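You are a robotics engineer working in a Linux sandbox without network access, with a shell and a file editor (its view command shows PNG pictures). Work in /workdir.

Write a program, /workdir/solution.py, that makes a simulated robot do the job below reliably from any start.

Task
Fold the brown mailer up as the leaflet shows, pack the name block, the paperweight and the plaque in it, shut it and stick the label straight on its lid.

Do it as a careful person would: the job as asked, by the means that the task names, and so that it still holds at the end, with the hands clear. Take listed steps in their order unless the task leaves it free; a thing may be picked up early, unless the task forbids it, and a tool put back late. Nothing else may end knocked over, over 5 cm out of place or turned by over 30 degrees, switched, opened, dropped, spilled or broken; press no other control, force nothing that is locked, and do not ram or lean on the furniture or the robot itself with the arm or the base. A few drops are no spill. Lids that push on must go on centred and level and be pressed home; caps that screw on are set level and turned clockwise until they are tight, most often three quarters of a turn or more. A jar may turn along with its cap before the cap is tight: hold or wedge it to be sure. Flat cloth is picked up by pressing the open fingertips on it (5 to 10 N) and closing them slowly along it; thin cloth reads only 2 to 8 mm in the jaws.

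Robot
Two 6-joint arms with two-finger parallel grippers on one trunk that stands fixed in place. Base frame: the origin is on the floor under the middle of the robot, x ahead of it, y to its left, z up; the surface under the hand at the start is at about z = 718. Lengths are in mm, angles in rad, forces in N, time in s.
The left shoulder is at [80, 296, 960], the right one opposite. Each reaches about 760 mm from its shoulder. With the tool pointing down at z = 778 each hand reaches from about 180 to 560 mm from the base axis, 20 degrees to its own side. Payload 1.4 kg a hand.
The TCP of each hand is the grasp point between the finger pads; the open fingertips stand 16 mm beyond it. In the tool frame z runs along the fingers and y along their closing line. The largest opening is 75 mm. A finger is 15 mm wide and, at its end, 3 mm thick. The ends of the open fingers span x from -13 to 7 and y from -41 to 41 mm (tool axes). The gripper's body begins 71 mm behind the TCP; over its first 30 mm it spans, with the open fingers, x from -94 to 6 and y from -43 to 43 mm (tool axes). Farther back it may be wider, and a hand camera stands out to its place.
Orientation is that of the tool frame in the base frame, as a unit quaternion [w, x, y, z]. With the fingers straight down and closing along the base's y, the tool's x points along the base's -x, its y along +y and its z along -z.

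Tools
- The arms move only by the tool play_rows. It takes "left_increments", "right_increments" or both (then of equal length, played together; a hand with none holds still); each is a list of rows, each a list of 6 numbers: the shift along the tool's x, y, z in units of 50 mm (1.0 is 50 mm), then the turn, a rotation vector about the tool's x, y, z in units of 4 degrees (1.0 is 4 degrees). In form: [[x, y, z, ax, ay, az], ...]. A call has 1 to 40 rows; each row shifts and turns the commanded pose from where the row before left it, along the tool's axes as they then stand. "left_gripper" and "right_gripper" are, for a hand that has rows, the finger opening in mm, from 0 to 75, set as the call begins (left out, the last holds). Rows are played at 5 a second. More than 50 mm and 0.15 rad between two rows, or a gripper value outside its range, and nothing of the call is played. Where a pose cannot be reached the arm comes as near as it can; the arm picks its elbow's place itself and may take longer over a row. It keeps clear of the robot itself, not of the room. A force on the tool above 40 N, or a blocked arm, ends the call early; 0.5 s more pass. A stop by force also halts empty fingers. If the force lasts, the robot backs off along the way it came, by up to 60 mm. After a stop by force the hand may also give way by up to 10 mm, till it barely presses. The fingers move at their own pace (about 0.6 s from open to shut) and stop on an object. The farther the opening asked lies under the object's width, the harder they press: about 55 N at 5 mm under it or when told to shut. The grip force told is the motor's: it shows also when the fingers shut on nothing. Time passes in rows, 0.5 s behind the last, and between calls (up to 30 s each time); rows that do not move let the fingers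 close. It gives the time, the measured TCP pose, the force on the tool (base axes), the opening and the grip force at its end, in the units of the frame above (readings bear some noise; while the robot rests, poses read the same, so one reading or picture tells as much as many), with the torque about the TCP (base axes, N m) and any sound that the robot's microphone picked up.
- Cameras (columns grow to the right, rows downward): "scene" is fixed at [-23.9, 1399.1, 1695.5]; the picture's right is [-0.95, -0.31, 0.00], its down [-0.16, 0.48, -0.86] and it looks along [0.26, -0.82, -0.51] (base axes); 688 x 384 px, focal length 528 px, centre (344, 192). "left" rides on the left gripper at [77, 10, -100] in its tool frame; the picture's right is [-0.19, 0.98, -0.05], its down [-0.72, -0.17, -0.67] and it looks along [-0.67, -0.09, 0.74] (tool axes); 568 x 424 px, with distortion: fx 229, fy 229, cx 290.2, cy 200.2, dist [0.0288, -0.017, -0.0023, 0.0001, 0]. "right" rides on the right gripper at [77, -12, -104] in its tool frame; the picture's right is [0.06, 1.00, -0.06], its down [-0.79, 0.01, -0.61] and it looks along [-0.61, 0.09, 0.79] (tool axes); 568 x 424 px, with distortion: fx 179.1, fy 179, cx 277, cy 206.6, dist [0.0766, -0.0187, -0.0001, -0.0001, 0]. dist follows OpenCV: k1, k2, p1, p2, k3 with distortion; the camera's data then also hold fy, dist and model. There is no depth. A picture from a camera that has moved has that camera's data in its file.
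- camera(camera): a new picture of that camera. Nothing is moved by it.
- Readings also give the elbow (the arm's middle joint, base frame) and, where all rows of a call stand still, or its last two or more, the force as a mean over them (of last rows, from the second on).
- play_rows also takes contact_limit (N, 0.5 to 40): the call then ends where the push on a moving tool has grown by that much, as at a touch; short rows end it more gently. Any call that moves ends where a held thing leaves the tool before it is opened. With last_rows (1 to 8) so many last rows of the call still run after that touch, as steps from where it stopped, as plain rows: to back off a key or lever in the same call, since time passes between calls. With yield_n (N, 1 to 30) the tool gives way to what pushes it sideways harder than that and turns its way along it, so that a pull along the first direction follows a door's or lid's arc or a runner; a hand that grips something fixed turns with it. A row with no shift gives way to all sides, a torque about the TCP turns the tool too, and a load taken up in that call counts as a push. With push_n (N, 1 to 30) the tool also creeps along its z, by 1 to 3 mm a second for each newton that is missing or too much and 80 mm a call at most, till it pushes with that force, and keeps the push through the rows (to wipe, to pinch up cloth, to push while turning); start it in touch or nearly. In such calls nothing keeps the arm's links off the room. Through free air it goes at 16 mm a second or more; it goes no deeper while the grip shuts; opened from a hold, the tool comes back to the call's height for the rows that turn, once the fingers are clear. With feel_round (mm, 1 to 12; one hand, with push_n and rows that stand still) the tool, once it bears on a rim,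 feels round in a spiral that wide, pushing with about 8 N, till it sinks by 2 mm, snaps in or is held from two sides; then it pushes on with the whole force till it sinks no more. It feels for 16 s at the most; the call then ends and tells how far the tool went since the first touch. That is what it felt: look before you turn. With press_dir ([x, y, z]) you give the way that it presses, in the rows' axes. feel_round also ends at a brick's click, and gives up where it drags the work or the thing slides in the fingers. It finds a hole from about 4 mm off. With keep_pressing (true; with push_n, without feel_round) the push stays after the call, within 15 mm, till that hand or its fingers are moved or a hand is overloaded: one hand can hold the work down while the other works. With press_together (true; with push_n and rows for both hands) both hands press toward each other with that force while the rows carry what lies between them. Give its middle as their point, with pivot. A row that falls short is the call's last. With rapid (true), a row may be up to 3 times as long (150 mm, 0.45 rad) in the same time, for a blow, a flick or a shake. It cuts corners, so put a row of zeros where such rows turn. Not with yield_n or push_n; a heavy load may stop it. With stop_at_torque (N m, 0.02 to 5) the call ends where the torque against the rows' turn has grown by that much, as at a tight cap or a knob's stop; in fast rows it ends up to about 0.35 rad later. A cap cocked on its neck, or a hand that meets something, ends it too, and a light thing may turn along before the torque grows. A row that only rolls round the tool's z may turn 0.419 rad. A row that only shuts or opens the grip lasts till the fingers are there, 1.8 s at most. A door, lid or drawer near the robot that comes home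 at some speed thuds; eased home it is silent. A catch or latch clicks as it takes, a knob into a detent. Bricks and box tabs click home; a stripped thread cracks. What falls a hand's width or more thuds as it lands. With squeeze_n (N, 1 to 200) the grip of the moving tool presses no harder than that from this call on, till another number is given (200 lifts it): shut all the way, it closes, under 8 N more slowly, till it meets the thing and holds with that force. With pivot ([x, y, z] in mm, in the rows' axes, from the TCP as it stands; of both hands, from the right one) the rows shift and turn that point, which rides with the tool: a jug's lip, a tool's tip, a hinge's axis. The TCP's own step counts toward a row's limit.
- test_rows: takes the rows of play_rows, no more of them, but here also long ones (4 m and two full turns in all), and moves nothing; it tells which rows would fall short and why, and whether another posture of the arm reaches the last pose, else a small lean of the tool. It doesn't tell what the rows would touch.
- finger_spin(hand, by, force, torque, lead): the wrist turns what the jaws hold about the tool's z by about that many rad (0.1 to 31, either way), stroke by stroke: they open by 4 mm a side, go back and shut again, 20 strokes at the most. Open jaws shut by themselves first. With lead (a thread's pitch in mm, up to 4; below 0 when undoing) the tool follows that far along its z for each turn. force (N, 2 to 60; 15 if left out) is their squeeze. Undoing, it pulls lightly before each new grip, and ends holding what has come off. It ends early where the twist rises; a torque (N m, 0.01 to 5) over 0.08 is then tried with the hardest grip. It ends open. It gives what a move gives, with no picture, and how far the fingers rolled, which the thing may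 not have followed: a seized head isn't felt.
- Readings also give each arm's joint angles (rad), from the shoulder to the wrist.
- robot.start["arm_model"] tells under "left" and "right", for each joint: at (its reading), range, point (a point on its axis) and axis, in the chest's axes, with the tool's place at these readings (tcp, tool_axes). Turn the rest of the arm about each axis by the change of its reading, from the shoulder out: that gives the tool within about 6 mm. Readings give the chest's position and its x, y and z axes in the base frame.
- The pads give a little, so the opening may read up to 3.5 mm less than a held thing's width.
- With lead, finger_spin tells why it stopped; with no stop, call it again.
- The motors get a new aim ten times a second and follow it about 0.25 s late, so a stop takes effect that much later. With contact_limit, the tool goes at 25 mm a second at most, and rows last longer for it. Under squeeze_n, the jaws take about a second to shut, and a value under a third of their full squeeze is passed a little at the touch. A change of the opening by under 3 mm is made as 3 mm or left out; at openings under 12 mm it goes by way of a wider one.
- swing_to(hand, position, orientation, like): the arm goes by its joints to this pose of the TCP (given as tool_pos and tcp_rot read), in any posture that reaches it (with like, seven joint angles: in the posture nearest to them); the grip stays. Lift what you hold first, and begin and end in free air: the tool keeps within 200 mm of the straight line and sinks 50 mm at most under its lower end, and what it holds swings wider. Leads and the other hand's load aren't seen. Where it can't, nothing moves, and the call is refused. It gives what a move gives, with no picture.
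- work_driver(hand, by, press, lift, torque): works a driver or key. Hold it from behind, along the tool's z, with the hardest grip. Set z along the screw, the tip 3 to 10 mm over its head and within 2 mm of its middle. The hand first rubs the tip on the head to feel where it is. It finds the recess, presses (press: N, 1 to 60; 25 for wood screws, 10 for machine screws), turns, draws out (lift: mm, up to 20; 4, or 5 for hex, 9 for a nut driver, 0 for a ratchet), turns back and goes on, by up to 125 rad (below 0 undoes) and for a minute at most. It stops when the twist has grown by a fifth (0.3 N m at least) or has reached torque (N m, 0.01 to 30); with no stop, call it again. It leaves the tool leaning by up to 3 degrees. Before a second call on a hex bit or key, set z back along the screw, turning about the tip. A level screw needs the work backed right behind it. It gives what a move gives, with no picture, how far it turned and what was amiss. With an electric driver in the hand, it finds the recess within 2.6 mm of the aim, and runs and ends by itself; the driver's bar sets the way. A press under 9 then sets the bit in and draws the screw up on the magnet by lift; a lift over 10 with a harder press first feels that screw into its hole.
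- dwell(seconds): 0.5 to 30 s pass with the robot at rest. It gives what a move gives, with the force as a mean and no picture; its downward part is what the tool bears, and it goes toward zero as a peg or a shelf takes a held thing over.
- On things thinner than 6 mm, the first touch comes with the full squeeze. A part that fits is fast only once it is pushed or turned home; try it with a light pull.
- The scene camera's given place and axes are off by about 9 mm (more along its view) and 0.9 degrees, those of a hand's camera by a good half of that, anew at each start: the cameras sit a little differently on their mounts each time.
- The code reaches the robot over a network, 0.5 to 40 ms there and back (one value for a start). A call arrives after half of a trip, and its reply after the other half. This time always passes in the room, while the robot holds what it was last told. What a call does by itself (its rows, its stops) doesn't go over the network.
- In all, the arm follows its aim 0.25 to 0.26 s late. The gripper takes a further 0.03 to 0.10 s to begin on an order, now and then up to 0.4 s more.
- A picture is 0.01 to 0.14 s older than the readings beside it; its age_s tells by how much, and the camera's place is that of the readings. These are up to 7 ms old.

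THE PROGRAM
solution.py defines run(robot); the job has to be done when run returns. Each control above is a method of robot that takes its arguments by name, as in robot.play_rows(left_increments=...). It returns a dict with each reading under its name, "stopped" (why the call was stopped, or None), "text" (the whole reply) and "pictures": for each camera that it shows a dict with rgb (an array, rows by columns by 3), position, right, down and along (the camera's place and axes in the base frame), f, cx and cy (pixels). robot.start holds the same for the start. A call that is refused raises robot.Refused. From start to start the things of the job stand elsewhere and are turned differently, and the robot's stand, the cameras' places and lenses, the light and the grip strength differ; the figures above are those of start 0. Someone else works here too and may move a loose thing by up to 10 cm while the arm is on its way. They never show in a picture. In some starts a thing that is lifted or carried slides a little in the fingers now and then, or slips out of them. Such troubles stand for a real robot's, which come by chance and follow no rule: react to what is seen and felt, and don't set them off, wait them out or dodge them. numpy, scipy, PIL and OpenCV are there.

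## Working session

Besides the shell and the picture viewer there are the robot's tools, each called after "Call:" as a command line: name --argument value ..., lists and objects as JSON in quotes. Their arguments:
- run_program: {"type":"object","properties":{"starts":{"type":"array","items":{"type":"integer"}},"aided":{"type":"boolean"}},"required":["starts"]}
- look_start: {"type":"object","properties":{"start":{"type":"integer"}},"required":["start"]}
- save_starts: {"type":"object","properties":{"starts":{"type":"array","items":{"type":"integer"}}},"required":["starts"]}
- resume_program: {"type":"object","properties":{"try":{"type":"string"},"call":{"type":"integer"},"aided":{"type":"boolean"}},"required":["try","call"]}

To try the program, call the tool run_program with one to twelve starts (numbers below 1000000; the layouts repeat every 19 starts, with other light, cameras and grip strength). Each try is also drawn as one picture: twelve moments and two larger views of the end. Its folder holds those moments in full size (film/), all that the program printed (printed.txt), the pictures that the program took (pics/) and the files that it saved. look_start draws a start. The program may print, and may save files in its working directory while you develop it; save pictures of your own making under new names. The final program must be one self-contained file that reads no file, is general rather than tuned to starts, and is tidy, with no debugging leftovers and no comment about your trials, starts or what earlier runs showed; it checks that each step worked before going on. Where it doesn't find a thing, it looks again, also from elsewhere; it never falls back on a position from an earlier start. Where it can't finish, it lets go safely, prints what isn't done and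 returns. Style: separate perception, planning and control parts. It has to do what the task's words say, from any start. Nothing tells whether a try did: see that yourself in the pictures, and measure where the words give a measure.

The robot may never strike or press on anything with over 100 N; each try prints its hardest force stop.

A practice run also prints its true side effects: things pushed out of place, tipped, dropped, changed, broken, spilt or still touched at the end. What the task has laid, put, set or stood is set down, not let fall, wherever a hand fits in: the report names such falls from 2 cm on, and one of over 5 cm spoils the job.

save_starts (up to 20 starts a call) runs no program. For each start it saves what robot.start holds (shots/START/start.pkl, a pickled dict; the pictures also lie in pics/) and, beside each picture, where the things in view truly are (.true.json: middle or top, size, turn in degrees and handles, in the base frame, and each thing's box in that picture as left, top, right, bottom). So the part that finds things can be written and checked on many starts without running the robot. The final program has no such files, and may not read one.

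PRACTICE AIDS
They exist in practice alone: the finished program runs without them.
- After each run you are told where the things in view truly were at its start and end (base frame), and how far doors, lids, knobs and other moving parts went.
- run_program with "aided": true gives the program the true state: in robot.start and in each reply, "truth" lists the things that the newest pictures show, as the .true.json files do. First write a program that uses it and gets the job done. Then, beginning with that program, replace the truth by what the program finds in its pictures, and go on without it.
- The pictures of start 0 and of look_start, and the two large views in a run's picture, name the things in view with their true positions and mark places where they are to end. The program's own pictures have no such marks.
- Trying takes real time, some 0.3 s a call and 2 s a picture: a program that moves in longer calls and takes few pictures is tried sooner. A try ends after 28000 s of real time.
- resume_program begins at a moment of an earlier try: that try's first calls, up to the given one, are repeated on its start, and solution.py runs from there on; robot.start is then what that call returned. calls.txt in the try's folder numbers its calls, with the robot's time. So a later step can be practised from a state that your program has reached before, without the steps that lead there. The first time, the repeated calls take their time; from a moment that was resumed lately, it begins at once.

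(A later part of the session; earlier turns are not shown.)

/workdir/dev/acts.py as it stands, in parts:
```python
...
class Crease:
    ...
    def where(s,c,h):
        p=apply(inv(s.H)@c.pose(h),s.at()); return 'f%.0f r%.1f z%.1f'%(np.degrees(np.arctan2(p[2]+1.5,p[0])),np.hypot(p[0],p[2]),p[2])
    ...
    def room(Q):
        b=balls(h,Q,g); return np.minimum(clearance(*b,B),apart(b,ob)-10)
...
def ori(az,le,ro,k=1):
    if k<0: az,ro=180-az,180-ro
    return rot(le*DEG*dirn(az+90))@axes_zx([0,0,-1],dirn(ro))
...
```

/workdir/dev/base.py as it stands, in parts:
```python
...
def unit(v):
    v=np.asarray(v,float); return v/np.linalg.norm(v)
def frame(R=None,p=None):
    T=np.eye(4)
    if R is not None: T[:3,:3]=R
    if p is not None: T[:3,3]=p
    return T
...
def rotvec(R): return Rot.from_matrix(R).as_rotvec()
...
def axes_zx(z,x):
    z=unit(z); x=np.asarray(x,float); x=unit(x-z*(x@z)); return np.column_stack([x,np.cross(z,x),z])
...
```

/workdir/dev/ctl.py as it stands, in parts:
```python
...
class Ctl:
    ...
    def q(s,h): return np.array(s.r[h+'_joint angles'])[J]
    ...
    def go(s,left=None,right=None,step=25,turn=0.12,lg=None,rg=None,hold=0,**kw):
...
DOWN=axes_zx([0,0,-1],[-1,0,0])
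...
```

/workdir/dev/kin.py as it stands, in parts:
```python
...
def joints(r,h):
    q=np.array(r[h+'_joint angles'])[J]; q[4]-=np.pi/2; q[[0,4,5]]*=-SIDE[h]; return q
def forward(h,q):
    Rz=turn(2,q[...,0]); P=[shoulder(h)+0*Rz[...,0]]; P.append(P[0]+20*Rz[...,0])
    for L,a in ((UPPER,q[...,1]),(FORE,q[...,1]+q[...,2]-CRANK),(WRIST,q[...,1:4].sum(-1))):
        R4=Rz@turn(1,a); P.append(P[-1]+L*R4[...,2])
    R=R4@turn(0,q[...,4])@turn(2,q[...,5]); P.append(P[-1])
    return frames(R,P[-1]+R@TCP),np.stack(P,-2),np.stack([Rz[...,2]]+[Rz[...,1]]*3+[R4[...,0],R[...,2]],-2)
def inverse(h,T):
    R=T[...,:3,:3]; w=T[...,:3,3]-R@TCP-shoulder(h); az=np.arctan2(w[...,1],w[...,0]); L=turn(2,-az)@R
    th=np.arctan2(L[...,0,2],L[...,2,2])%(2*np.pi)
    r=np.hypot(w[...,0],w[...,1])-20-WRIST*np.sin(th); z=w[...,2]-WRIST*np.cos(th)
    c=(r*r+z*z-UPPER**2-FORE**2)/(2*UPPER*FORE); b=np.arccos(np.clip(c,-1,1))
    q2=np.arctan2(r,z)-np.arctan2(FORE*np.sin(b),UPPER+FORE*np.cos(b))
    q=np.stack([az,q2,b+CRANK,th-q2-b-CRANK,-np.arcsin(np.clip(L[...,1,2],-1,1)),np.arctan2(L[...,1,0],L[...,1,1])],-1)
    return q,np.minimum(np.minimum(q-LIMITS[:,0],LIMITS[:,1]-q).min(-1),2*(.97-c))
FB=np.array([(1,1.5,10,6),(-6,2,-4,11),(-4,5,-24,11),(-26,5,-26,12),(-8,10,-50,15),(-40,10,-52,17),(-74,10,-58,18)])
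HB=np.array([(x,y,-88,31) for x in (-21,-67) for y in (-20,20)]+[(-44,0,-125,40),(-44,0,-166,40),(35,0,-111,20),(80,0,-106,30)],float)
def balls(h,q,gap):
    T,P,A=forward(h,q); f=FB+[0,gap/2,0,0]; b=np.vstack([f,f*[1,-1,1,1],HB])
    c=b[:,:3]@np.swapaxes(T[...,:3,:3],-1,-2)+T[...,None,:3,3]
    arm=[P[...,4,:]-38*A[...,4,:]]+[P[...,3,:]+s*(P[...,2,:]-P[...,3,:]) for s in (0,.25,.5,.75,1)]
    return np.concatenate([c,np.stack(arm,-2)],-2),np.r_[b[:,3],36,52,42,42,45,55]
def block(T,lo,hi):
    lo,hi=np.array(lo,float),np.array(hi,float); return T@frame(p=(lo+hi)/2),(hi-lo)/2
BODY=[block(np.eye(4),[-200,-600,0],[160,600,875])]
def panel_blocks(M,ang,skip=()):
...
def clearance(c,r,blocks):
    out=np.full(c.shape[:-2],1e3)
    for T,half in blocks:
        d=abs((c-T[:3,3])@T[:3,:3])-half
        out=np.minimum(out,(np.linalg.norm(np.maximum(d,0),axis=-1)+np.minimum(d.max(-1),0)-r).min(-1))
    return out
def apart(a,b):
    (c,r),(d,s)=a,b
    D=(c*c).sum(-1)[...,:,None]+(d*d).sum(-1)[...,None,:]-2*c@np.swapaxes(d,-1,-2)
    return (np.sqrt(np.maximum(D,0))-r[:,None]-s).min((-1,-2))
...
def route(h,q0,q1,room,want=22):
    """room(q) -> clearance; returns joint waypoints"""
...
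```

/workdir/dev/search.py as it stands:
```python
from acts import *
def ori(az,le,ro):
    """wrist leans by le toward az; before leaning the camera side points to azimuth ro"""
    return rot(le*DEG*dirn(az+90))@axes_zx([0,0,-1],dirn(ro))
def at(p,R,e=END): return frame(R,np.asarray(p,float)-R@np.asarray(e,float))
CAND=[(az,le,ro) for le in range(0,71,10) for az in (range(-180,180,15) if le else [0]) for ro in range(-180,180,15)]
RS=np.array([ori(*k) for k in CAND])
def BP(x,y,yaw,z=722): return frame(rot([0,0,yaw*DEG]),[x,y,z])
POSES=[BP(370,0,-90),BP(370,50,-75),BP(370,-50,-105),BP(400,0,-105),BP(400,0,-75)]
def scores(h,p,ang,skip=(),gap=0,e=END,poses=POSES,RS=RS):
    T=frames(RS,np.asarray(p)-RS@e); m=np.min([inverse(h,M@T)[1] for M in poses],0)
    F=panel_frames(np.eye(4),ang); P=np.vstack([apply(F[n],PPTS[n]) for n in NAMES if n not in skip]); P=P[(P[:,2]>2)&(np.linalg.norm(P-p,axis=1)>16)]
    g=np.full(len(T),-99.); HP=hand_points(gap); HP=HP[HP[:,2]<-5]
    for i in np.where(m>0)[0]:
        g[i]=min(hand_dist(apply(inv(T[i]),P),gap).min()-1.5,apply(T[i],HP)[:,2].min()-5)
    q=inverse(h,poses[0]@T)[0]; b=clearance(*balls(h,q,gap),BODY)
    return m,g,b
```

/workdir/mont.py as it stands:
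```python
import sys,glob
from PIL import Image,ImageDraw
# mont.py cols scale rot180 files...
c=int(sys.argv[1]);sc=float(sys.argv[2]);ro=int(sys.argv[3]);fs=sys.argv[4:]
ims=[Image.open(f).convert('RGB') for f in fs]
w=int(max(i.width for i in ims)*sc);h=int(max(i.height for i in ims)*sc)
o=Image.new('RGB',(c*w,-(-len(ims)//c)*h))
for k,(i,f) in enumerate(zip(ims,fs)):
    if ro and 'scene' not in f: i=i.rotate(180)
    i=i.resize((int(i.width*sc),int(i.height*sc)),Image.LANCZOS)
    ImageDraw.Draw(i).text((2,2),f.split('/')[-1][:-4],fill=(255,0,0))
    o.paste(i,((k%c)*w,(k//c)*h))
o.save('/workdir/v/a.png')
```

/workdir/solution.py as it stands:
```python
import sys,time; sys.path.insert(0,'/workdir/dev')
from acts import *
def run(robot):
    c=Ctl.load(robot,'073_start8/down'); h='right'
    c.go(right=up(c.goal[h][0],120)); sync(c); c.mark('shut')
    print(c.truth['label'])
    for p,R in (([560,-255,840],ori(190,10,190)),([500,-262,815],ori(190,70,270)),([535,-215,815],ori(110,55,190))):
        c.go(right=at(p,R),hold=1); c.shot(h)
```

View /workdir/v/a.png

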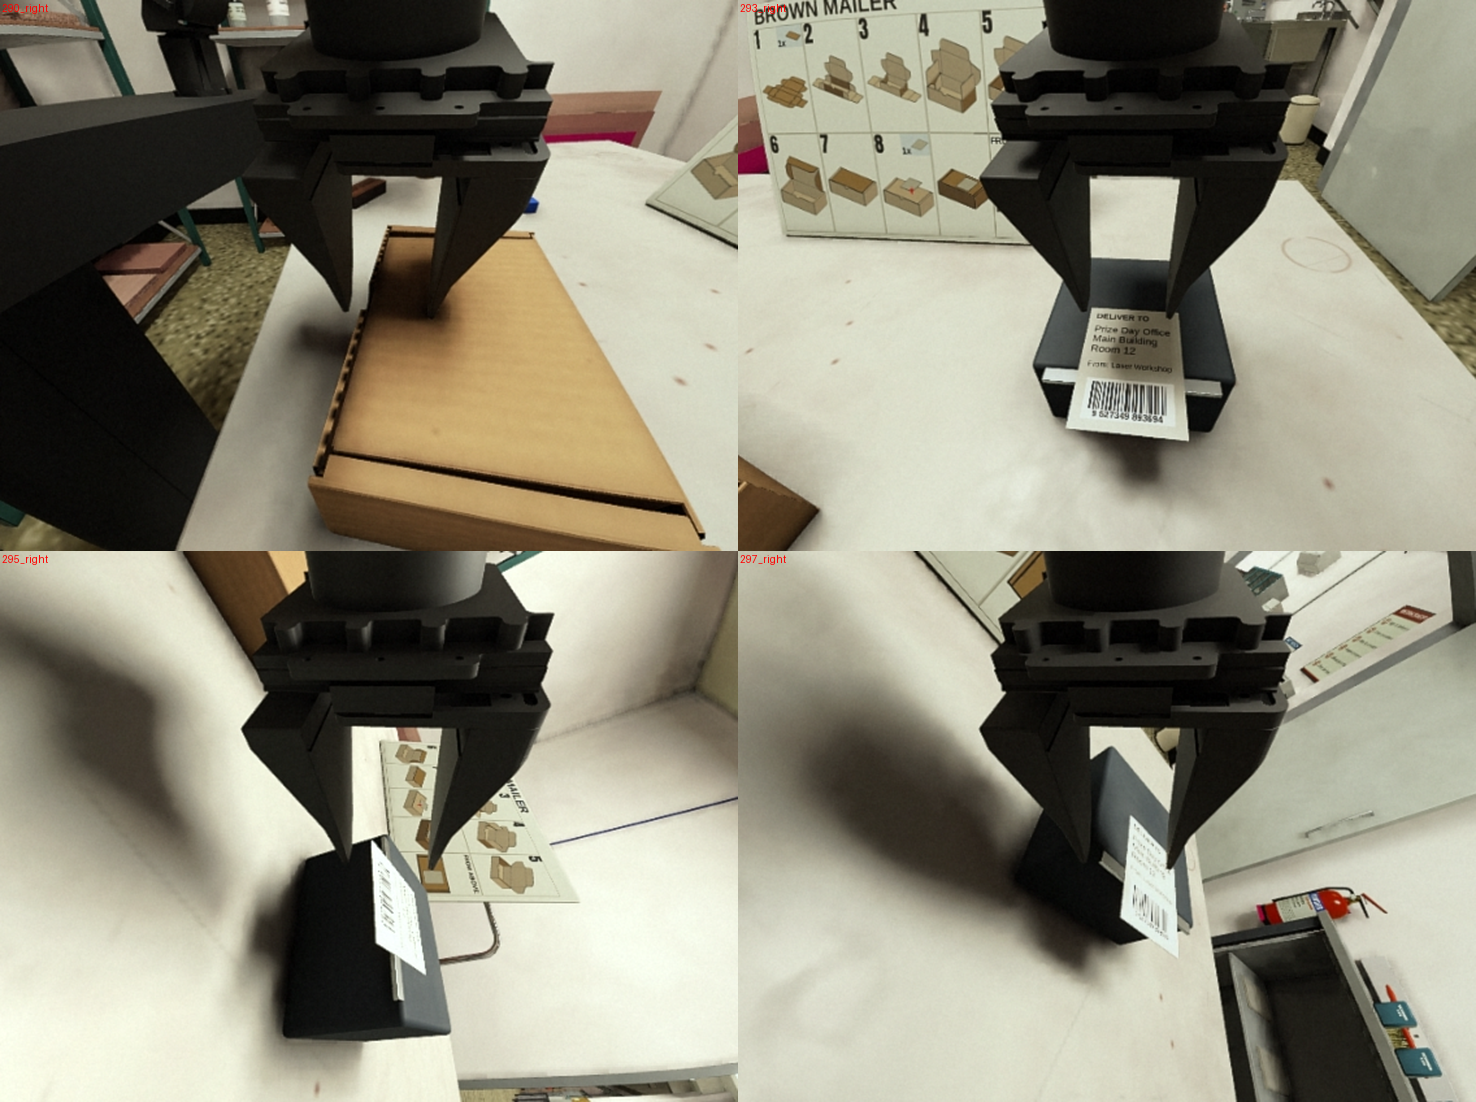

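```bash
cd /workdir && grep -l test_rows runs/*/solution.py; f=$(grep -l test_rows runs/*/solution.py | tail -1); cat $f | head -30; head -c 1500 $(dirname $f)/printed.txt; python mont.py 2 1 0 shots/9/pics/*scene.png shots/10/pics/*scene.png shots/11/pics/*scene.png shots/2/pics/*scene.png
```

```text
runs/002_start0/solution.py
runs/032_start6/solution.py
import sys,time,re; sys.path.insert(0,'/workdir/dev')
from ctl import *
def run(robot):
    st=robot.start; first=True
    def test(h,Ts):
        at=read_pose(st,h); rows=[]
        for T in Ts:
            D=inv(at)@T; at=T; rows.append([float(x) for x in np.r_[D[:3,3]/50,np.degrees(rotvec(D[:3,:3]))/4]])
        return robot.test_rows(**{h+'_increments':rows})['text']
    c=Ctl(robot); c.go(left=hand([300,450,930],[0,0,-1],[-1,0,0]))
    out=[]
    for name,z,x in [('v cam-x',[0,0,-1],[-1,0,0]),('v cam-y',[0,0,-1],[0,-1,0]),('side50',lean(-90,50),[-1,0,0]),('back30',lean(180,30),[0,-1,0]),('diag50',lean(-135,50),[-1,1,0])]:
        for zz in (722,800):
            line=[]
            for y in (50,-50,-150,-300,-420):
                xs=np.arange(400,60,-10)
                t=test('right',[hand([400,y,850],z,x)]+[hand([X,y,zz],z,x) for X in xs])
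                if first: print(t[:600]); first=False
                m=re.search(r'row (\d+): ([^;]*)',t); out.append((name,zz,y,t))
                b=re.search(r"row (\d+): the arm would meet the robot's body",t)
                line.append(f"{y}:{xs[max(0,int(m[1])-2)]}{'B' if 'body' in m[2] else '?'}"+(f"/{xs[int(b[1])-2]}" if b and b[1]!=m[1] else '') if m else f'{y}:ok')
            print(name,zz,line)
    pickle.dump(out,open('probe.pkl','wb'))
right hand would fall short: row 1, 17, 18, 19, 20, 21, 22, 23, 24, 25, 26, 27, 28, 29, 30, 31, 32, 33, 34, 35 (row 1: joint 4 at its end (1 is at the shoulder); short by 8.0 mm and 0.0 rad; no clear posture reaches the last pose from here)
v cam-x 722 ['50:400?', '-50:250B', '-150:250B', '-300:250B', '-420:250B']
v cam-x 800 ['50:400?', '-50:160B', '-150:160B', '-300:220B', '-420:160B']
v cam-y 722 ['50:400?', '-50:220B', '-150:220B', '-300:220B', '-420:220B']
v cam-y 800 ['50:400?', '-50:210B', '-150:210B', '-300:210B', '-420:210B']
side50 722 ['50:260B', '-50:260B', '-150:260B', '-300:260B', '-420:400?']
side50 800 ['50:160B', '-50:160B', '-150:190B', '-300:160B', '-420:400?']
back30 722 ['50:270B', '-50:270B', '-150:270B', '-300:270?', '-420:270B']
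back30 800 ['50:250B', '-50:250B', '-150:250B', '-300:250B', '-420:260?']
diag50 722 ['50:310B', '-50:310B', '-150:310B', '-300:310B', '-420:310B']
diag50 800 ['50:230B', '-50:230B', '-150:270?', '-300:250B', '-420:160B']
```

View /workdir/v/a.png

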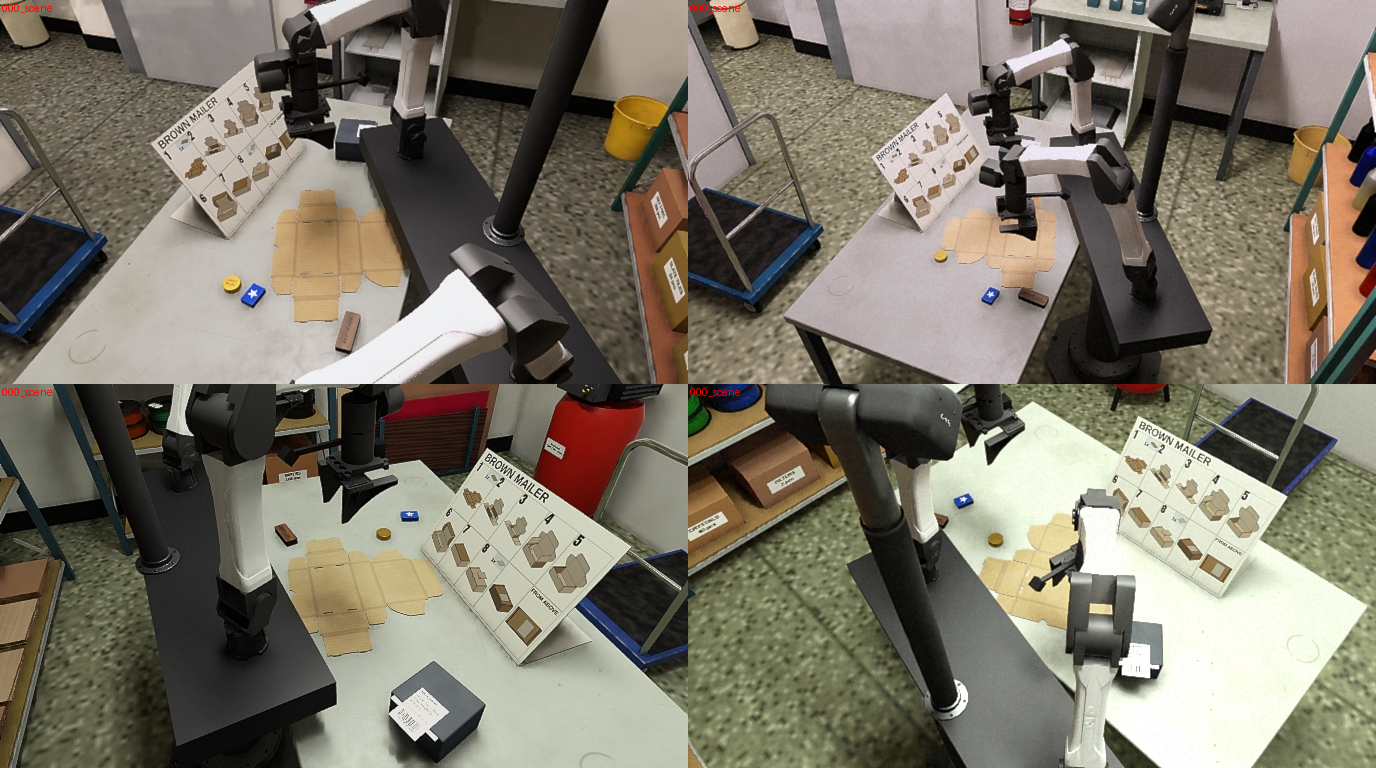

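```bash
cd /workdir && cat > solution.py <<'EOF'
import sys,time,re; sys.path.insert(0,'/workdir/dev')
from acts import *
def run(robot):
    c=Ctl(robot); rng=np.random.default_rng(int(abs(robot.start['right_tool_pos'][0])*10)); h='right'
    def test(Ts):
        at=c.cmd[h]; rows=[]
        for T in Ts:
            D=inv(at)@T; at=T; rows.append([float(x) for x in np.r_[D[:3,3]/50,np.degrees(rotvec(D[:3,:3]))/4]])
        return robot.test_rows(**{h+'_increments':rows})['text']
    BAR=[block(np.eye(4),[-90,-440,820],[140,440,890])]
    out=[]
    def probe(lo,hi,room,n):
        q0=joints(c.r,h); got=0
        while got<n:
            T=at(rng.uniform(lo,hi),ori(rng.uniform(-180,180),rng.uniform(0,75),rng.uniform(-180,180))); q,m=inverse(h,T)
            if m<.15 or not 50<room(q)<70: continue
            d=unit(rng.normal(size=3)); Ts=np.array([frame(p=d*s)@T for s in np.arange(0,104,4)]); Q,m=inverse(h,Ts)
            if m.min()<.08 or room(Q[-1])>-15: continue
            path=route(h,q0,q,room,45)
            if path is None or len(path)>5: continue
            P=np.vstack([np.linspace(a,b,14//(len(path)-1)+1)[1:] for a,b in zip(path,path[1:])])[:-1]
            try: t=test(list(forward(h,P)[0])+list(Ts))
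            except robot.Refused as e: continue
            out.append((Q,len(P),t,joints(c.r,'left'),c.r['left_finger_gap'],c.r['right_finger_gap'])); got+=1
    c.go(left=frame(DOWN,[330,450,930]),right=frame(DOWN,[370,-330,930]),lg=20,rg=20)
    def both(q): 
        b=balls(h,q,20); return np.minimum(apart(b,balls('left',joints(c.r,'left'),20)),clearance(*b,BAR)+0*q[...,0])
    if c.truth['brown mailer']['yaw']>0:
        probe([100,-350,730],[450,200,900],both,100); probe([0,-650,730],[300,-400,900],both,120)
    else:
        for R in (ori(90,0,180),ori(90,40,90),ori(180,30,180),ori(120,50,220),ori(170,55,100),ori(90,50,180)):
            c.go(left=at([400,50,830],R),hold=1); probe([250,-200,750],[500,100,950],lambda q:np.where(clearance(*balls(h,q,20),BAR)<30,100*0+49,apart(balls(h,q,20),balls('left',joints(c.r,'left'),20))),35)
    pickle.dump(out,open('probe.pkl','wb'))
EOF
```

```text
(no output)
```

Call:
run_program --starts '[8,6]' --aided true

```text
start 8: the program ran to its end; ended at 28 s after 221 calls; force stops 0; side effects: none; picture: runs/076_start8/film.png
truly, at the start (base frame, mm): brown mailer middle [458.0, 58.0, 726.0], turned 168.0 degrees; name block middle [267.0, 302.0, 733.0], turned 65.0 degrees; brown mailer inside top [457.0, 54.0, 727.0], turned 168.0 degrees; paperweight middle [361.0, 422.0, 732.0], turned -68.0 degrees; plaque middle [478.0, 274.0, 732.0], turned -171.0 degrees; label middle [549.0, -261.0, 800.0], turned -78.0 degrees; brown mailer right lid wing middle [330.0, -80.0, 726.0], turned to 0.0 degrees (shut 90.0, open 0.0); brown mailer right back ear middle [335.0, 2.0, 726.0], turned to 0.0 degrees (shut 90.0, open 0.0); brown mailer lid middle [425.0, -99.0, 726.0], turned to -0.0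 degrees (shut 90.0, open 0.0); brown mailer back wall middle [441.0, -21.0, 726.0], turned to -0.0 degrees (shut 90.0, open 0.0); brown mailer right front ear middle [368.0, 158.0, 726.0], turned to -0.0 degrees (shut 90.0, open 0.0); brown mailer tuck flap middle [410.0, -173.0, 726.0], turned to -0.0 degrees (shut 90.0, open 0.0); brown mailer right outer wall middle [344.0, 82.0, 726.0], turned to -0.0 degrees (shut 90.0, open 0.0); brown mailer right wall top middle [314.0, 88.0, 726.0], turned to 0.0 degrees (shut 90.0, open 0.0); brown mailer right inner wall middle [284.0, 94.0, 726.0], turned to 0.0 degrees (shut 90.0, open 0.0); brown mailer left lid wing middle [520.0, -119.0, 726.0], turned to 0.0 degrees (shut 90.0, open 0.0)
truly, at the end (base frame, mm): brown mailer middle [458.0, 58.0, 726.0], turned 168.0 degrees; name block middle [267.0, 302.0, 733.0], turned 65.0 degrees; brown mailer inside top [457.0, 54.0, 727.0], turned 168.0 degrees; paperweight middle [361.0, 422.0, 732.0], turned -68.0 degrees; plaque middle [478.0, 274.0, 732.0], turned -171.0 degrees; label middle [549.0, -261.0, 800.0], turned -78.0 degrees; brown mailer tuck flap middle [410.0, -173.0, 726.0], turned to -0.0 degrees (shut 90.0, open 0.0); label feeder middle [591.0, -252.0, 762.0], turned -78.0 degrees; brown mailer lid middle [425.0, -99.0, 726.0], turned to -0.0 degrees (shut 90.0, open 0.0); brown mailer right lid wing middle [330.0, -80.0, 726.0], turned to 0.0 degrees (shut 90.0, open 0.0); brown mailer left lid wing middle [520.0, -119.0, 726.0], turned to 0.0 degrees (shut 90.0, open 0.0); brown mailer right front ear middle [368.0, 158.0, 726.0], turned to -0.0 degrees (shut 90.0, open 0.0); brown mailer back wall middle [441.0, -21.0, 726.0], turned to -0.0 degrees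 (shut 90.0, open 0.0); brown mailer right back ear middle [335.0, 2.0, 726.0], turned to 0.0 degrees (shut 90.0, open 0.0); brown mailer front wall middle [474.0, 137.0, 726.0], turned to 0.0 degrees (shut 90.0, open 0.0); brown mailer left back ear middle [547.0, -42.0, 726.0], turned to 0.0 degrees (shut 90.0, open 0.0)
truly, parts that move: brown mailer right lid wing turns from 90 (shut) to 0 (open) degrees: 0 at the start, 0 to 0 on the way, 0 at the end; brown mailer right back ear turns from 90 (shut) to 0 (open) degrees: 0 at the start, 0 to 0 on the way, 0 at the end; brown mailer lid turns from 90 (shut) to 0 (open) degrees: -0 at the start, -0 to -0 on the way, -0 at the end; brown mailer back wall turns from 90 (shut) to 0 (open) degrees: -0 at the start, -0 to -0 on the way, -0 at the end; brown mailer right front ear turns from 90 (shut) to 0 (open) degrees: -0 at the start, -0 to -0 on the way, -0 at the end; brown mailer tuck flap turns from 90 (shut) to 0 (open) degrees: -0 at the start, -0 to -0 on the way, -0 at the end; brown mailer right outer wall turns from 90 (shut) to 0 (open) degrees: -0 at the start, -0 to -0 on the way, -0 at the end; brown mailer right wall top turns from 90 (shut) to 0 (open) degrees: 0 at the start, 0 to 0 on the way, 0 at the end

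start 6: the program ran to its end; ended at 68 s after 217 calls; force stops 0; side effects: none; picture: runs/076_start6/film.png
truly, at the start (base frame, mm): brown mailer middle [243.0, -30.0, 719.0], turned -91.0 degrees; name block middle [233.0, 241.0, 726.0], turned -6.0 degrees; brown mailer inside top [247.0, -30.0, 720.0], turned -91.0 degrees; paperweight middle [455.0, 175.0, 725.0], turned 85.0 degrees; plaque middle [366.0, 205.0, 725.0], turned 28.0 degrees; label middle [338.0, -445.0, 792.0], turned -71.0 degrees; brown mailer right back ear middle [321.0, -139.0, 719.0], turned to 0.0 degrees (shut 90.0, open 0.0); brown mailer back wall middle [324.0, -31.0, 719.0], turned to -0.0 degrees (shut 90.0, open 0.0); brown mailer left back ear middle [324.0, 77.0, 719.0], turned to 0.0 degrees (shut 90.0, open 0.0); brown mailer right lid wing middle [402.0, -129.0, 719.0], turned to 0.0 degrees (shut 90.0, open 0.0); brown mailer left lid wing middle [405.0, 65.0, 719.0], turned to 0.0 degrees (shut 90.0, open 0.0); brown mailer right outer wall middle [241.0, -146.0, 719.0], turned to -0.0 degrees (shut 90.0, open 0.0); brown mailer lid middle [403.0, -32.0, 719.0], turned to -0.0 degrees (shut 90.0, open 0.0); brown mailer right wall top middle [240.0, -177.0, 719.0], turned to 0.0 degrees (shut 90.0, open 0.0); brown mailer left inner wall middle [245.0, 147.0, 719.0], turned to 0.0 degrees (shut 90.0, open 0.0); brown mailer left wall top middle [245.0, 117.0, 719.0], turned to 0.0 degrees (shut 90.0, open 0.0)
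truly, at the end (base frame, mm): brown mailer middle [243.0, -30.0, 719.0], turned -91.0 degrees; name block middle [233.0, 241.0, 726.0], turned -6.0 degrees; brown mailer inside top [247.0, -30.0, 720.0], turned -91.0 degrees; paperweight middle [455.0, 175.0, 725.0], turned 85.0 degrees; plaque middle [366.0, 205.0, 725.0], turned 28.0 degrees; label middle [338.0, -445.0, 792.0], turned -71.0 degrees; brown mailer left lid wing middle [405.0, 65.0, 719.0], turned to 0.0 degrees (shut 90.0, open 0.0); brown mailer left back ear middle [324.0, 77.0, 719.0], turned to 0.0 degrees (shut 90.0, open 0.0); brown mailer lid middle [403.0, -32.0, 719.0], turned to -0.0 degrees (shut 90.0, open 0.0); brown mailer tuck flap middle [479.0, -33.0, 719.0], turned to -0.0 degrees (shut 90.0, open 0.0); brown mailer back wall middle [324.0, -31.0, 719.0], turned to -0.0 degrees (shut 90.0, open 0.0); label feeder middle [378.0, -431.0, 755.0], turned -71.0 degrees; brown mailer left outer wall middle [244.0, 86.0, 719.0], turned to -0.0 degrees (shut 90.0, open 0.0); brown mailer left wall top middle [245.0, 117.0, 719.0], turned to 0.0 degrees (shut 90.0, open 0.0); brown mailer left inner wall middle [245.0, 147.0, 719.0], turned to 0.0 degrees (shut 90.0, open 0.0); brown mailer right lid wing middle [402.0, -129.0, 719.0], turned to 0.0 degrees (shut 90.0, open 0.0)
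truly, parts that move: brown mailer right back ear turns from 90 (shut) to 0 (open) degrees: 0 at the start, 0 to 0 on the way, 0 at the end; brown mailer back wall turns from 90 (shut) to 0 (open) degrees: -0 at the start, -0 to -0 on the way, -0 at the end; brown mailer left back ear turns from 90 (shut) to 0 (open) degrees: 0 at the start, 0 to 0 on the way, 0 at the end; brown mailer right lid wing turns from 90 (shut) to 0 (open) degrees: 0 at the start, 0 to 0 on the way, 0 at the end; brown mailer left lid wing turns from 90 (shut) to 0 (open) degrees: 0 at the start, 0 to 0 on the way, 0 at the end; brown mailer right outer wall turns from 90 (shut) to 0 (open) degrees: -0 at the start, -0 to -0 on the way, -0 at the end; brown mailer lid turns from 90 (shut) to 0 (open) degrees: -0 at the start, -0 to -0 on the way, -0 at the end; brown mailer right wall top turns from 90 (shut) to 0 (open) degrees: 0 at the start, 0 to 0 on the way, 0 at the end
```

```bash
cd /workdir && cat > /tmp/s5.py <<'EOF'
import sys,re; sys.path.insert(0,'/workdir/dev')
from acts import *
from scipy.optimize import least_squares
from collections import Counter
def load(p,key):
    D=[]; C=Counter()
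    for Q,n,t,ql,gl,gr in pickle.load(open(p,'rb')):
        m=re.search(r'\(row (\d+): ([^;]*)',t)
        C[(m[2] if m else 'ok', bool(m) and int(m[1])>n+1)]+=1
        if m and key in m[2] and int(m[1])>n+1: D.append((Q[int(m[1])-n-1],ql,float(re.search(r'short by ([\d.]+)',t)[1])))
    print(C); return [np.array(x) for x in zip(*D)]
Q,_,sh=load('runs/076_start8/probe.pkl','body'); print(np.percentile(sh,[0,50,100]))
B=balls('right',Q,20)
f=lambda x:clearance(*B,[block(np.eye(4),[-90,-x[1],x[3]],[x[0],x[1],x[2]])])-x[4]
r=least_squares(f,[140,440,880,820,10],loss='soft_l1',f_scale=3); print(r.x,np.percentile(f(r.x),[0,5,25,50,75,95,100]))
bl=[block(np.eye(4),[-90,-r.x[1],r.x[3]],r.x[:3])]
per=np.array([clearance(B[0][:,i:i+1],B[1][i:i+1],bl) for i in range(len(B[1]))]).T
for i in range(per.shape[1]):
    m=per.argmin(1)==i
    if m.any(): print(i,np.sort(per[m,i]).round(0).astype(int).tolist())
Q,QL,sh=load('runs/076_start6/probe.pkl','other arm')
a=apart(balls('right',Q,20),balls('left',QL,20)); print(np.percentile(a,[0,5,25,50,75,95,100]))
EOF
python /tmp/s5.py
```

```text
Counter({("the arm would meet the robot's body", True): 164, ('ok', False): 54, ("the arm would meet the robot's body", False): 2})
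[3. 4. 7.]
[160.6 432.  857.9 794.9  -3.8] [-23.4 -13.1  -6.8   1.    3.2   7.5  38.2]
0 [-3, -3, -3, -3, -2, -2, -2, -2, -2, -1, -1, 0, 0, 0, 1, 1, 3, 11, 34]
1 [-2, -2, 0, 1]
2 [-2, -2]
3 [-6, -3]
4 [0]
5 [-1, 4, 6]
6 [-2, -2, -1, 1, 2, 2, 4]
7 [-5, -3, -2, -2, -2, -1, -1, -1, -1, -1, 0, 0, 2, 4, 26]
8 [-8, -7, -6, -3, -2, 1]
9 [-5, 2]
10 [-3, -2, 0]
11 [-1, 0, 1, 1]
12 [-5]
13 [-3, -2, -2, -2, -2, 1, 7]
14 [-9, -8, -8, -7, -6, -1, -1, 1]
15 [-16, -12, -12, -4, 1, 1, 6]
16 [-14, -12, -11, -8, -7, -2]
17 [-12, -11, -11, -10, -10, -9, -9, -8, -7, -4, -4, -4, -3, -3, -3, -2, -1, -1, 1]
18 [-13, -11]
19 [-13, -12, -12, -12, -10, -6]
21 [-27, -24, -24, -24, -24, -21, -20, -18, -17, -17, -16, -16, -15, -14, -14, -14, -14, -14, -14, -13, -13, -13, -12, -12, -11, -11, -11, -7, -6, -5, -3, -3, -1, -1, 0, 1, 1, 8]
23 [-8, -7]
Counter({('the arm would meet the other arm', True): 105, ('ok', False): 105})
[-39.7 -25.  -12.7   1.8  16.7  25.9  33.2]
```

```bash
cd /workdir && cat >> /tmp/s5.py <<'EOF'
print('-----')
(c,r),(d,s)=balls('right',Q,20),balls('left',QL,20)
D=np.linalg.norm(c[:,:,None]-d[:,None],axis=-1)-r[:,None]-s
from collections import defaultdict
P=defaultdict(list)
for k in range(len(D)):
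    i,j=np.unravel_index(D[k].argmin(),D[k].shape); P[tuple(sorted((int(max(i,13)),int(max(j,13)))))].append(int(D[k].min()))
for k in sorted(P): print(k,sorted(P[k]),end='; ')
k=np.argsort(-per.min(1))[:5]; print(); print(per.min(1)[k],B[0][k,per.argmin(1)[k]])
EOF
python /tmp/s5.py | sed -n '/-----/,$p'
```

```text
-----
(13, 13) [-15, -4, 2]; (13, 14) [-39, -31, -27, -7]; (13, 15) [-10]; (13, 16) [-15, -4, 3, 17]; (13, 17) [-23, -20, -18, -17, -16, -13, -12, -4]; (13, 18) [-17]; (13, 19) [-15, -12, -5]; (13, 20) [17]; (13, 21) [-30, -26, -21, -18, -13]; (13, 22) [-3, 7, 15, 17, 18, 18, 19, 21, 22, 22, 24, 26, 26, 26, 28]; (13, 23) [2]; (14, 16) [-20, 4]; (14, 17) [-10, 7]; (14, 22) [1, 4]; (15, 16) [-12, 13]; (15, 21) [33]; (15, 22) [-14, -12, -2, 9]; (16, 17) [-3, -2, -1, 1]; (16, 19) [12]; (16, 21) [-20]; (16, 22) [5, 15, 20]; (16, 23) [-7, 5]; (17, 17) [-21, -19]; (17, 19) [-12]; (17, 21) [3]; (17, 22) [11, 13, 17]; (17, 23) [-2]; (19, 22) [17]; (21, 21) [-9, 8, 18]; (21, 22) [-25, -9, -8, -7, -5, -5, 1, 2, 3, 4]; (21, 23) [-15]; (22, 22) [21, 23, 28]; (22, 23) [-2, 1, 12, 16, 17, 19, 22]; (22, 25) [18]; (23, 23) [-3]; 
[34.4 26.3 10.9  8.2  7.2] [[ 194.6 -190.2  879.7]
 [  24.9 -462.6  868.2]
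 [ 170.5 -264.4  871.6]
 [ 130.9 -283.   896.2]
 [ 185.7 -388.5  830.8]]
```

```bash
cd /workdir && cat > /tmp/s6.py <<'EOF'
import sys,re; sys.path.insert(0,'/workdir/dev')
from acts import *
from scipy.optimize import least_squares
H=[];O=[]
for Q,n,t,ql,gl,gr in pickle.load(open('runs/076_start6/probe.pkl','rb')):
    m=re.search(r'\(row (\d+): ([^;]*)',t); k=int(m[1])-n-1 if m else len(Q)
    if m: H.append((Q[k],ql))
    O+=[(q,ql) for q in Q[max(0,k-7):k:3]]
H=np.array(H);O=np.array(O)
def B(h,q,x):
    T,P,A=forward(h,q); f=FB+[0,10,0,x[0]]
    hb=[(a,y,x[4],x[5]) for a in x[1:3] for y in (-x[3],x[3])]+[(-44,0,x[6],x[7]),(-44,0,-166,x[8]),(35,0,-111,x[9]),(x[10],0,x[11],x[12])]
    b=np.vstack([f,f*[1,-1,1,1],hb]); c=b[:,:3]@np.swapaxes(T[...,:3,:3],-1,-2)+T[...,None,:3,3]; u=(P[:,4]-P[:,3])/74
    arm=[P[:,4]+x[13]*A[:,4]+x[14]*u,P[:,4]+x[16]*A[:,4]+x[17]*u]+[P[...,3,:]+s*(P[...,2,:]-P[...,3,:]) for s in (0,.25,.5,.75,1)]
    return np.concatenate([c,np.stack(arm,-2)],-2),np.r_[b[:,3],x[15],x[18],x[19],x[20],x[20],45,55]
x0=np.array([0,-21,-67,20,-88,31,-125,40,40,20,80,-106,30,-45,0,45,-38,-40,36,52,42.])
g=lambda D,x:apart(B('right',D[:,0],x),B('left',D[:,1],x))
f=lambda x:np.r_[g(H,x)*np.where(g(H,x)>0,2,1),np.minimum(g(O,x),0)*.4,(x-x0)*.3]
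r=least_squares(f,x0,loss='soft_l1',f_scale=5,diff_step=None); print(r.x.round(0)); print(np.percentile(g(H,r.x),[0,5,25,50,75,95,100]),np.percentile(g(O,r.x),[0,5,25,50]))
EOF
python /tmp/s6.py
```

```text
[  -5.  -23.  -79.   44.  -81.    1. -116.   30.   32.    8.   88. -125.    5.  -72.    5.   34.  -34.  -38.   27.   48.   30.]
[-17.5 -11.9  -5.2  -0.6   1.9   8.6  17.5] [-19.4  -7.7   1.7  10. ]
```

```bash
cd /workdir && python - <<'EOF'
s=open('dev/kin.py').read()
s=s.replace("(-44,0,-125,40),(-44,0,-166,40),(35,0,-111,20),(80,0,-106,30)","(-44,0,-125,36),(-44,0,-166,36),(35,0,-111,16),(82,0,-110,24)")
s=s.replace("arm=[P[...,4,:]-38*A[...,4,:]]","arm=[P[...,4,:]-66*A[...,4,:],(P[...,4,:]+P[...,3,:])/2-34*A[...,4,:]]").replace("36,52,42,42,45,55]","37,28,48,36,36,45,55]")
s=s.replace("BODY=[block(np.eye(4),[-200,-600,0],[160,600,875])]","BODY=[block(np.eye(4),[-200,-432,790],[160,432,862]),block(np.eye(4),[0,-360,860],[120,-240,1000]),block(np.eye(4),[0,240,860],[120,360,1000])]")
open('dev/kin.py','w').write(s)
EOF
cat > dev/layouts.py <<'EOF'
import json,glob
def layout(i):
    T={}
    for f in glob.glob(f'/workdir/shots/{i}/**/*.true.json',recursive=True):
        d=json.load(open(f)); d=d if isinstance(d,list) else d.get('things',d)
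        for t in d: T[t['name']]=t
    return T
EOF
cat > /tmp/s7.py <<'EOF'
import sys; sys.path.insert(0,'/workdir/dev')
from search import *; from layouts import *
def grip(tau,beta,side):
    R=rot([-tau*DEG,0,0])@rot([0,0,beta*DEG])@axes_zx([0,1,0],[side,0,0]); return at([0,-29,0],R)
def ok(L,B,tau,beta,side,h='right'):
    T=L@grip(tau,beta,side); q,m=inverse(h,np.array([T,T@frame(p=[0,0,-25])])); c,r=balls(h,q,15)
    return m.min()>.08 and clearance(c,r,BODY).min()>8 and clearance(c[:,14:],r[14:],B).min()>8
betas=(-60,-40,-20,0,20,40,60)
def line(L,z):
    B=[block(np.eye(4),[-900,-900,0],[900,900,z])]
    return ' | '.join(' '.join('%2s'%next((t for t in range(0,75,5) if ok(L,B,t,b,s)),'--') for b in betas) for s in (1,-1))
for i in range(19):
    t=layout(i)['label']; L=frame(rot([0,0,t['yaw']*DEG]),t['centre'])
    print('%2d'%i,line(L,t['centre'][2]-75),t['centre'],t['yaw'])
for p in [(370,0,-90),(400,0,-75),(420,-50,-90),(450,-50,-60),(370,50,-60),(370,-50,-105),(450,-150,-90)]: print('  ',line(BP(*p,z=778),720),p)
EOF
python /tmp/s7.py
```

```text
 0 -- -- 10  5 15 25 35 | -- -- -- 10 20 30 30 [557.0, -175.0, 793.0] -118.0
 1 30 40 60 60 -- -- -- | 70 60 60 40 35 35 -- [353.0, -410.0, 788.0] -89.0
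 2 -- 65 55 55 -- -- -- | -- 55 50 35 10 10 -- [355.0, -132.0, 797.0] -42.0
 3 30 35 30 -- -- -- -- | 40 35 25 15  5 20 -- [477.0, -305.0, 805.0] -62.0
 4 -- --  5 10 20 30 35 | -- --  5 15 25 30 25 [514.0, -128.0, 800.0] -102.0
 5 10 20 25 25 20 -- -- | 15 25 30 25 15  5 -- [504.0, -354.0, 801.0] -87.0
 6 -- -- -- -- -- -- -- | -- 70 45 45 15 45 -- [338.0, -445.0, 792.0] -71.0
 7 15 10 20 30 30 20 -- | -- 20 30 30 25 15 15 [491.0, -299.0, 795.0] -91.0
 8  5 15 20 25 20 10 -- | 10 20 25 20 15  5 20 [549.0, -261.0, 800.0] -78.0
 9 -- -- -- -- -- -- -- | -- -- -- 70 50 35 -- [108.0, -501.0, 789.0] -112.0
10 50 65 -- -- -- -- -- | -- -- -- 70 50 40 35 [234.0, -475.0, 801.0] -115.0
11 -- -- -- -- -- -- -- | -- -- 70 60 20 -- -- [280.0, -502.0, 787.0] -77.0
12 25 30 30 25 -- -- -- | 35 35 25 15  5 15 -- [506.0, -257.0, 796.0] -57.0
13 -- 10 30 35 50 50 -- | -- -- -- 50 50 30 15 [390.0, -197.0, 804.0] -90.0
14 25 25 25 15 -- -- -- | 30 25 15  5  0 -- -- [569.0, -254.0, 797.0] -50.0
15 -- -- -- -- -- -- -- | 45 30 15  5 15 -- -- [497.0, -376.0, 803.0] -52.0
16 15 10 20 25 30 25 -- | -- 15 25 30 25 15 15 [480.0, -420.0, 788.0] -111.0
17  5 10 20 20 20 10 -- | 10 20 25 20 10  5 20 [560.0, -261.0, 803.0] -78.0
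18 -- --  5 10 20 30 40 | -- -- -- 20 30 35 30 [526.0, -283.0, 786.0] -121.0
   -- -- 40 40 40 40 50 | -- -- -- -- -- -- -- (370, 0, -90)
   -- 15 35 35 35 35 35 | -- -- -- 30 30 30 50 (400, 0, -75)
   -- -- 15 30 30 35 45 | -- -- -- -- 35 40 50 (420, -50, -90)
   50 25 30 30 30 20 -- | -- 25 30 30 25 15 50 (450, -50, -60)
   -- 60 45 40 35 30 25 | -- -- -- 35 30 25 50 (370, 50, -60)
   -- -- 30 35 40 45 60 | -- -- -- -- -- -- -- (370, -50, -105)
   -- 10 15 25 30 35 35 | -- -- -- 30 35 30 50 (450, -150, -90)
```

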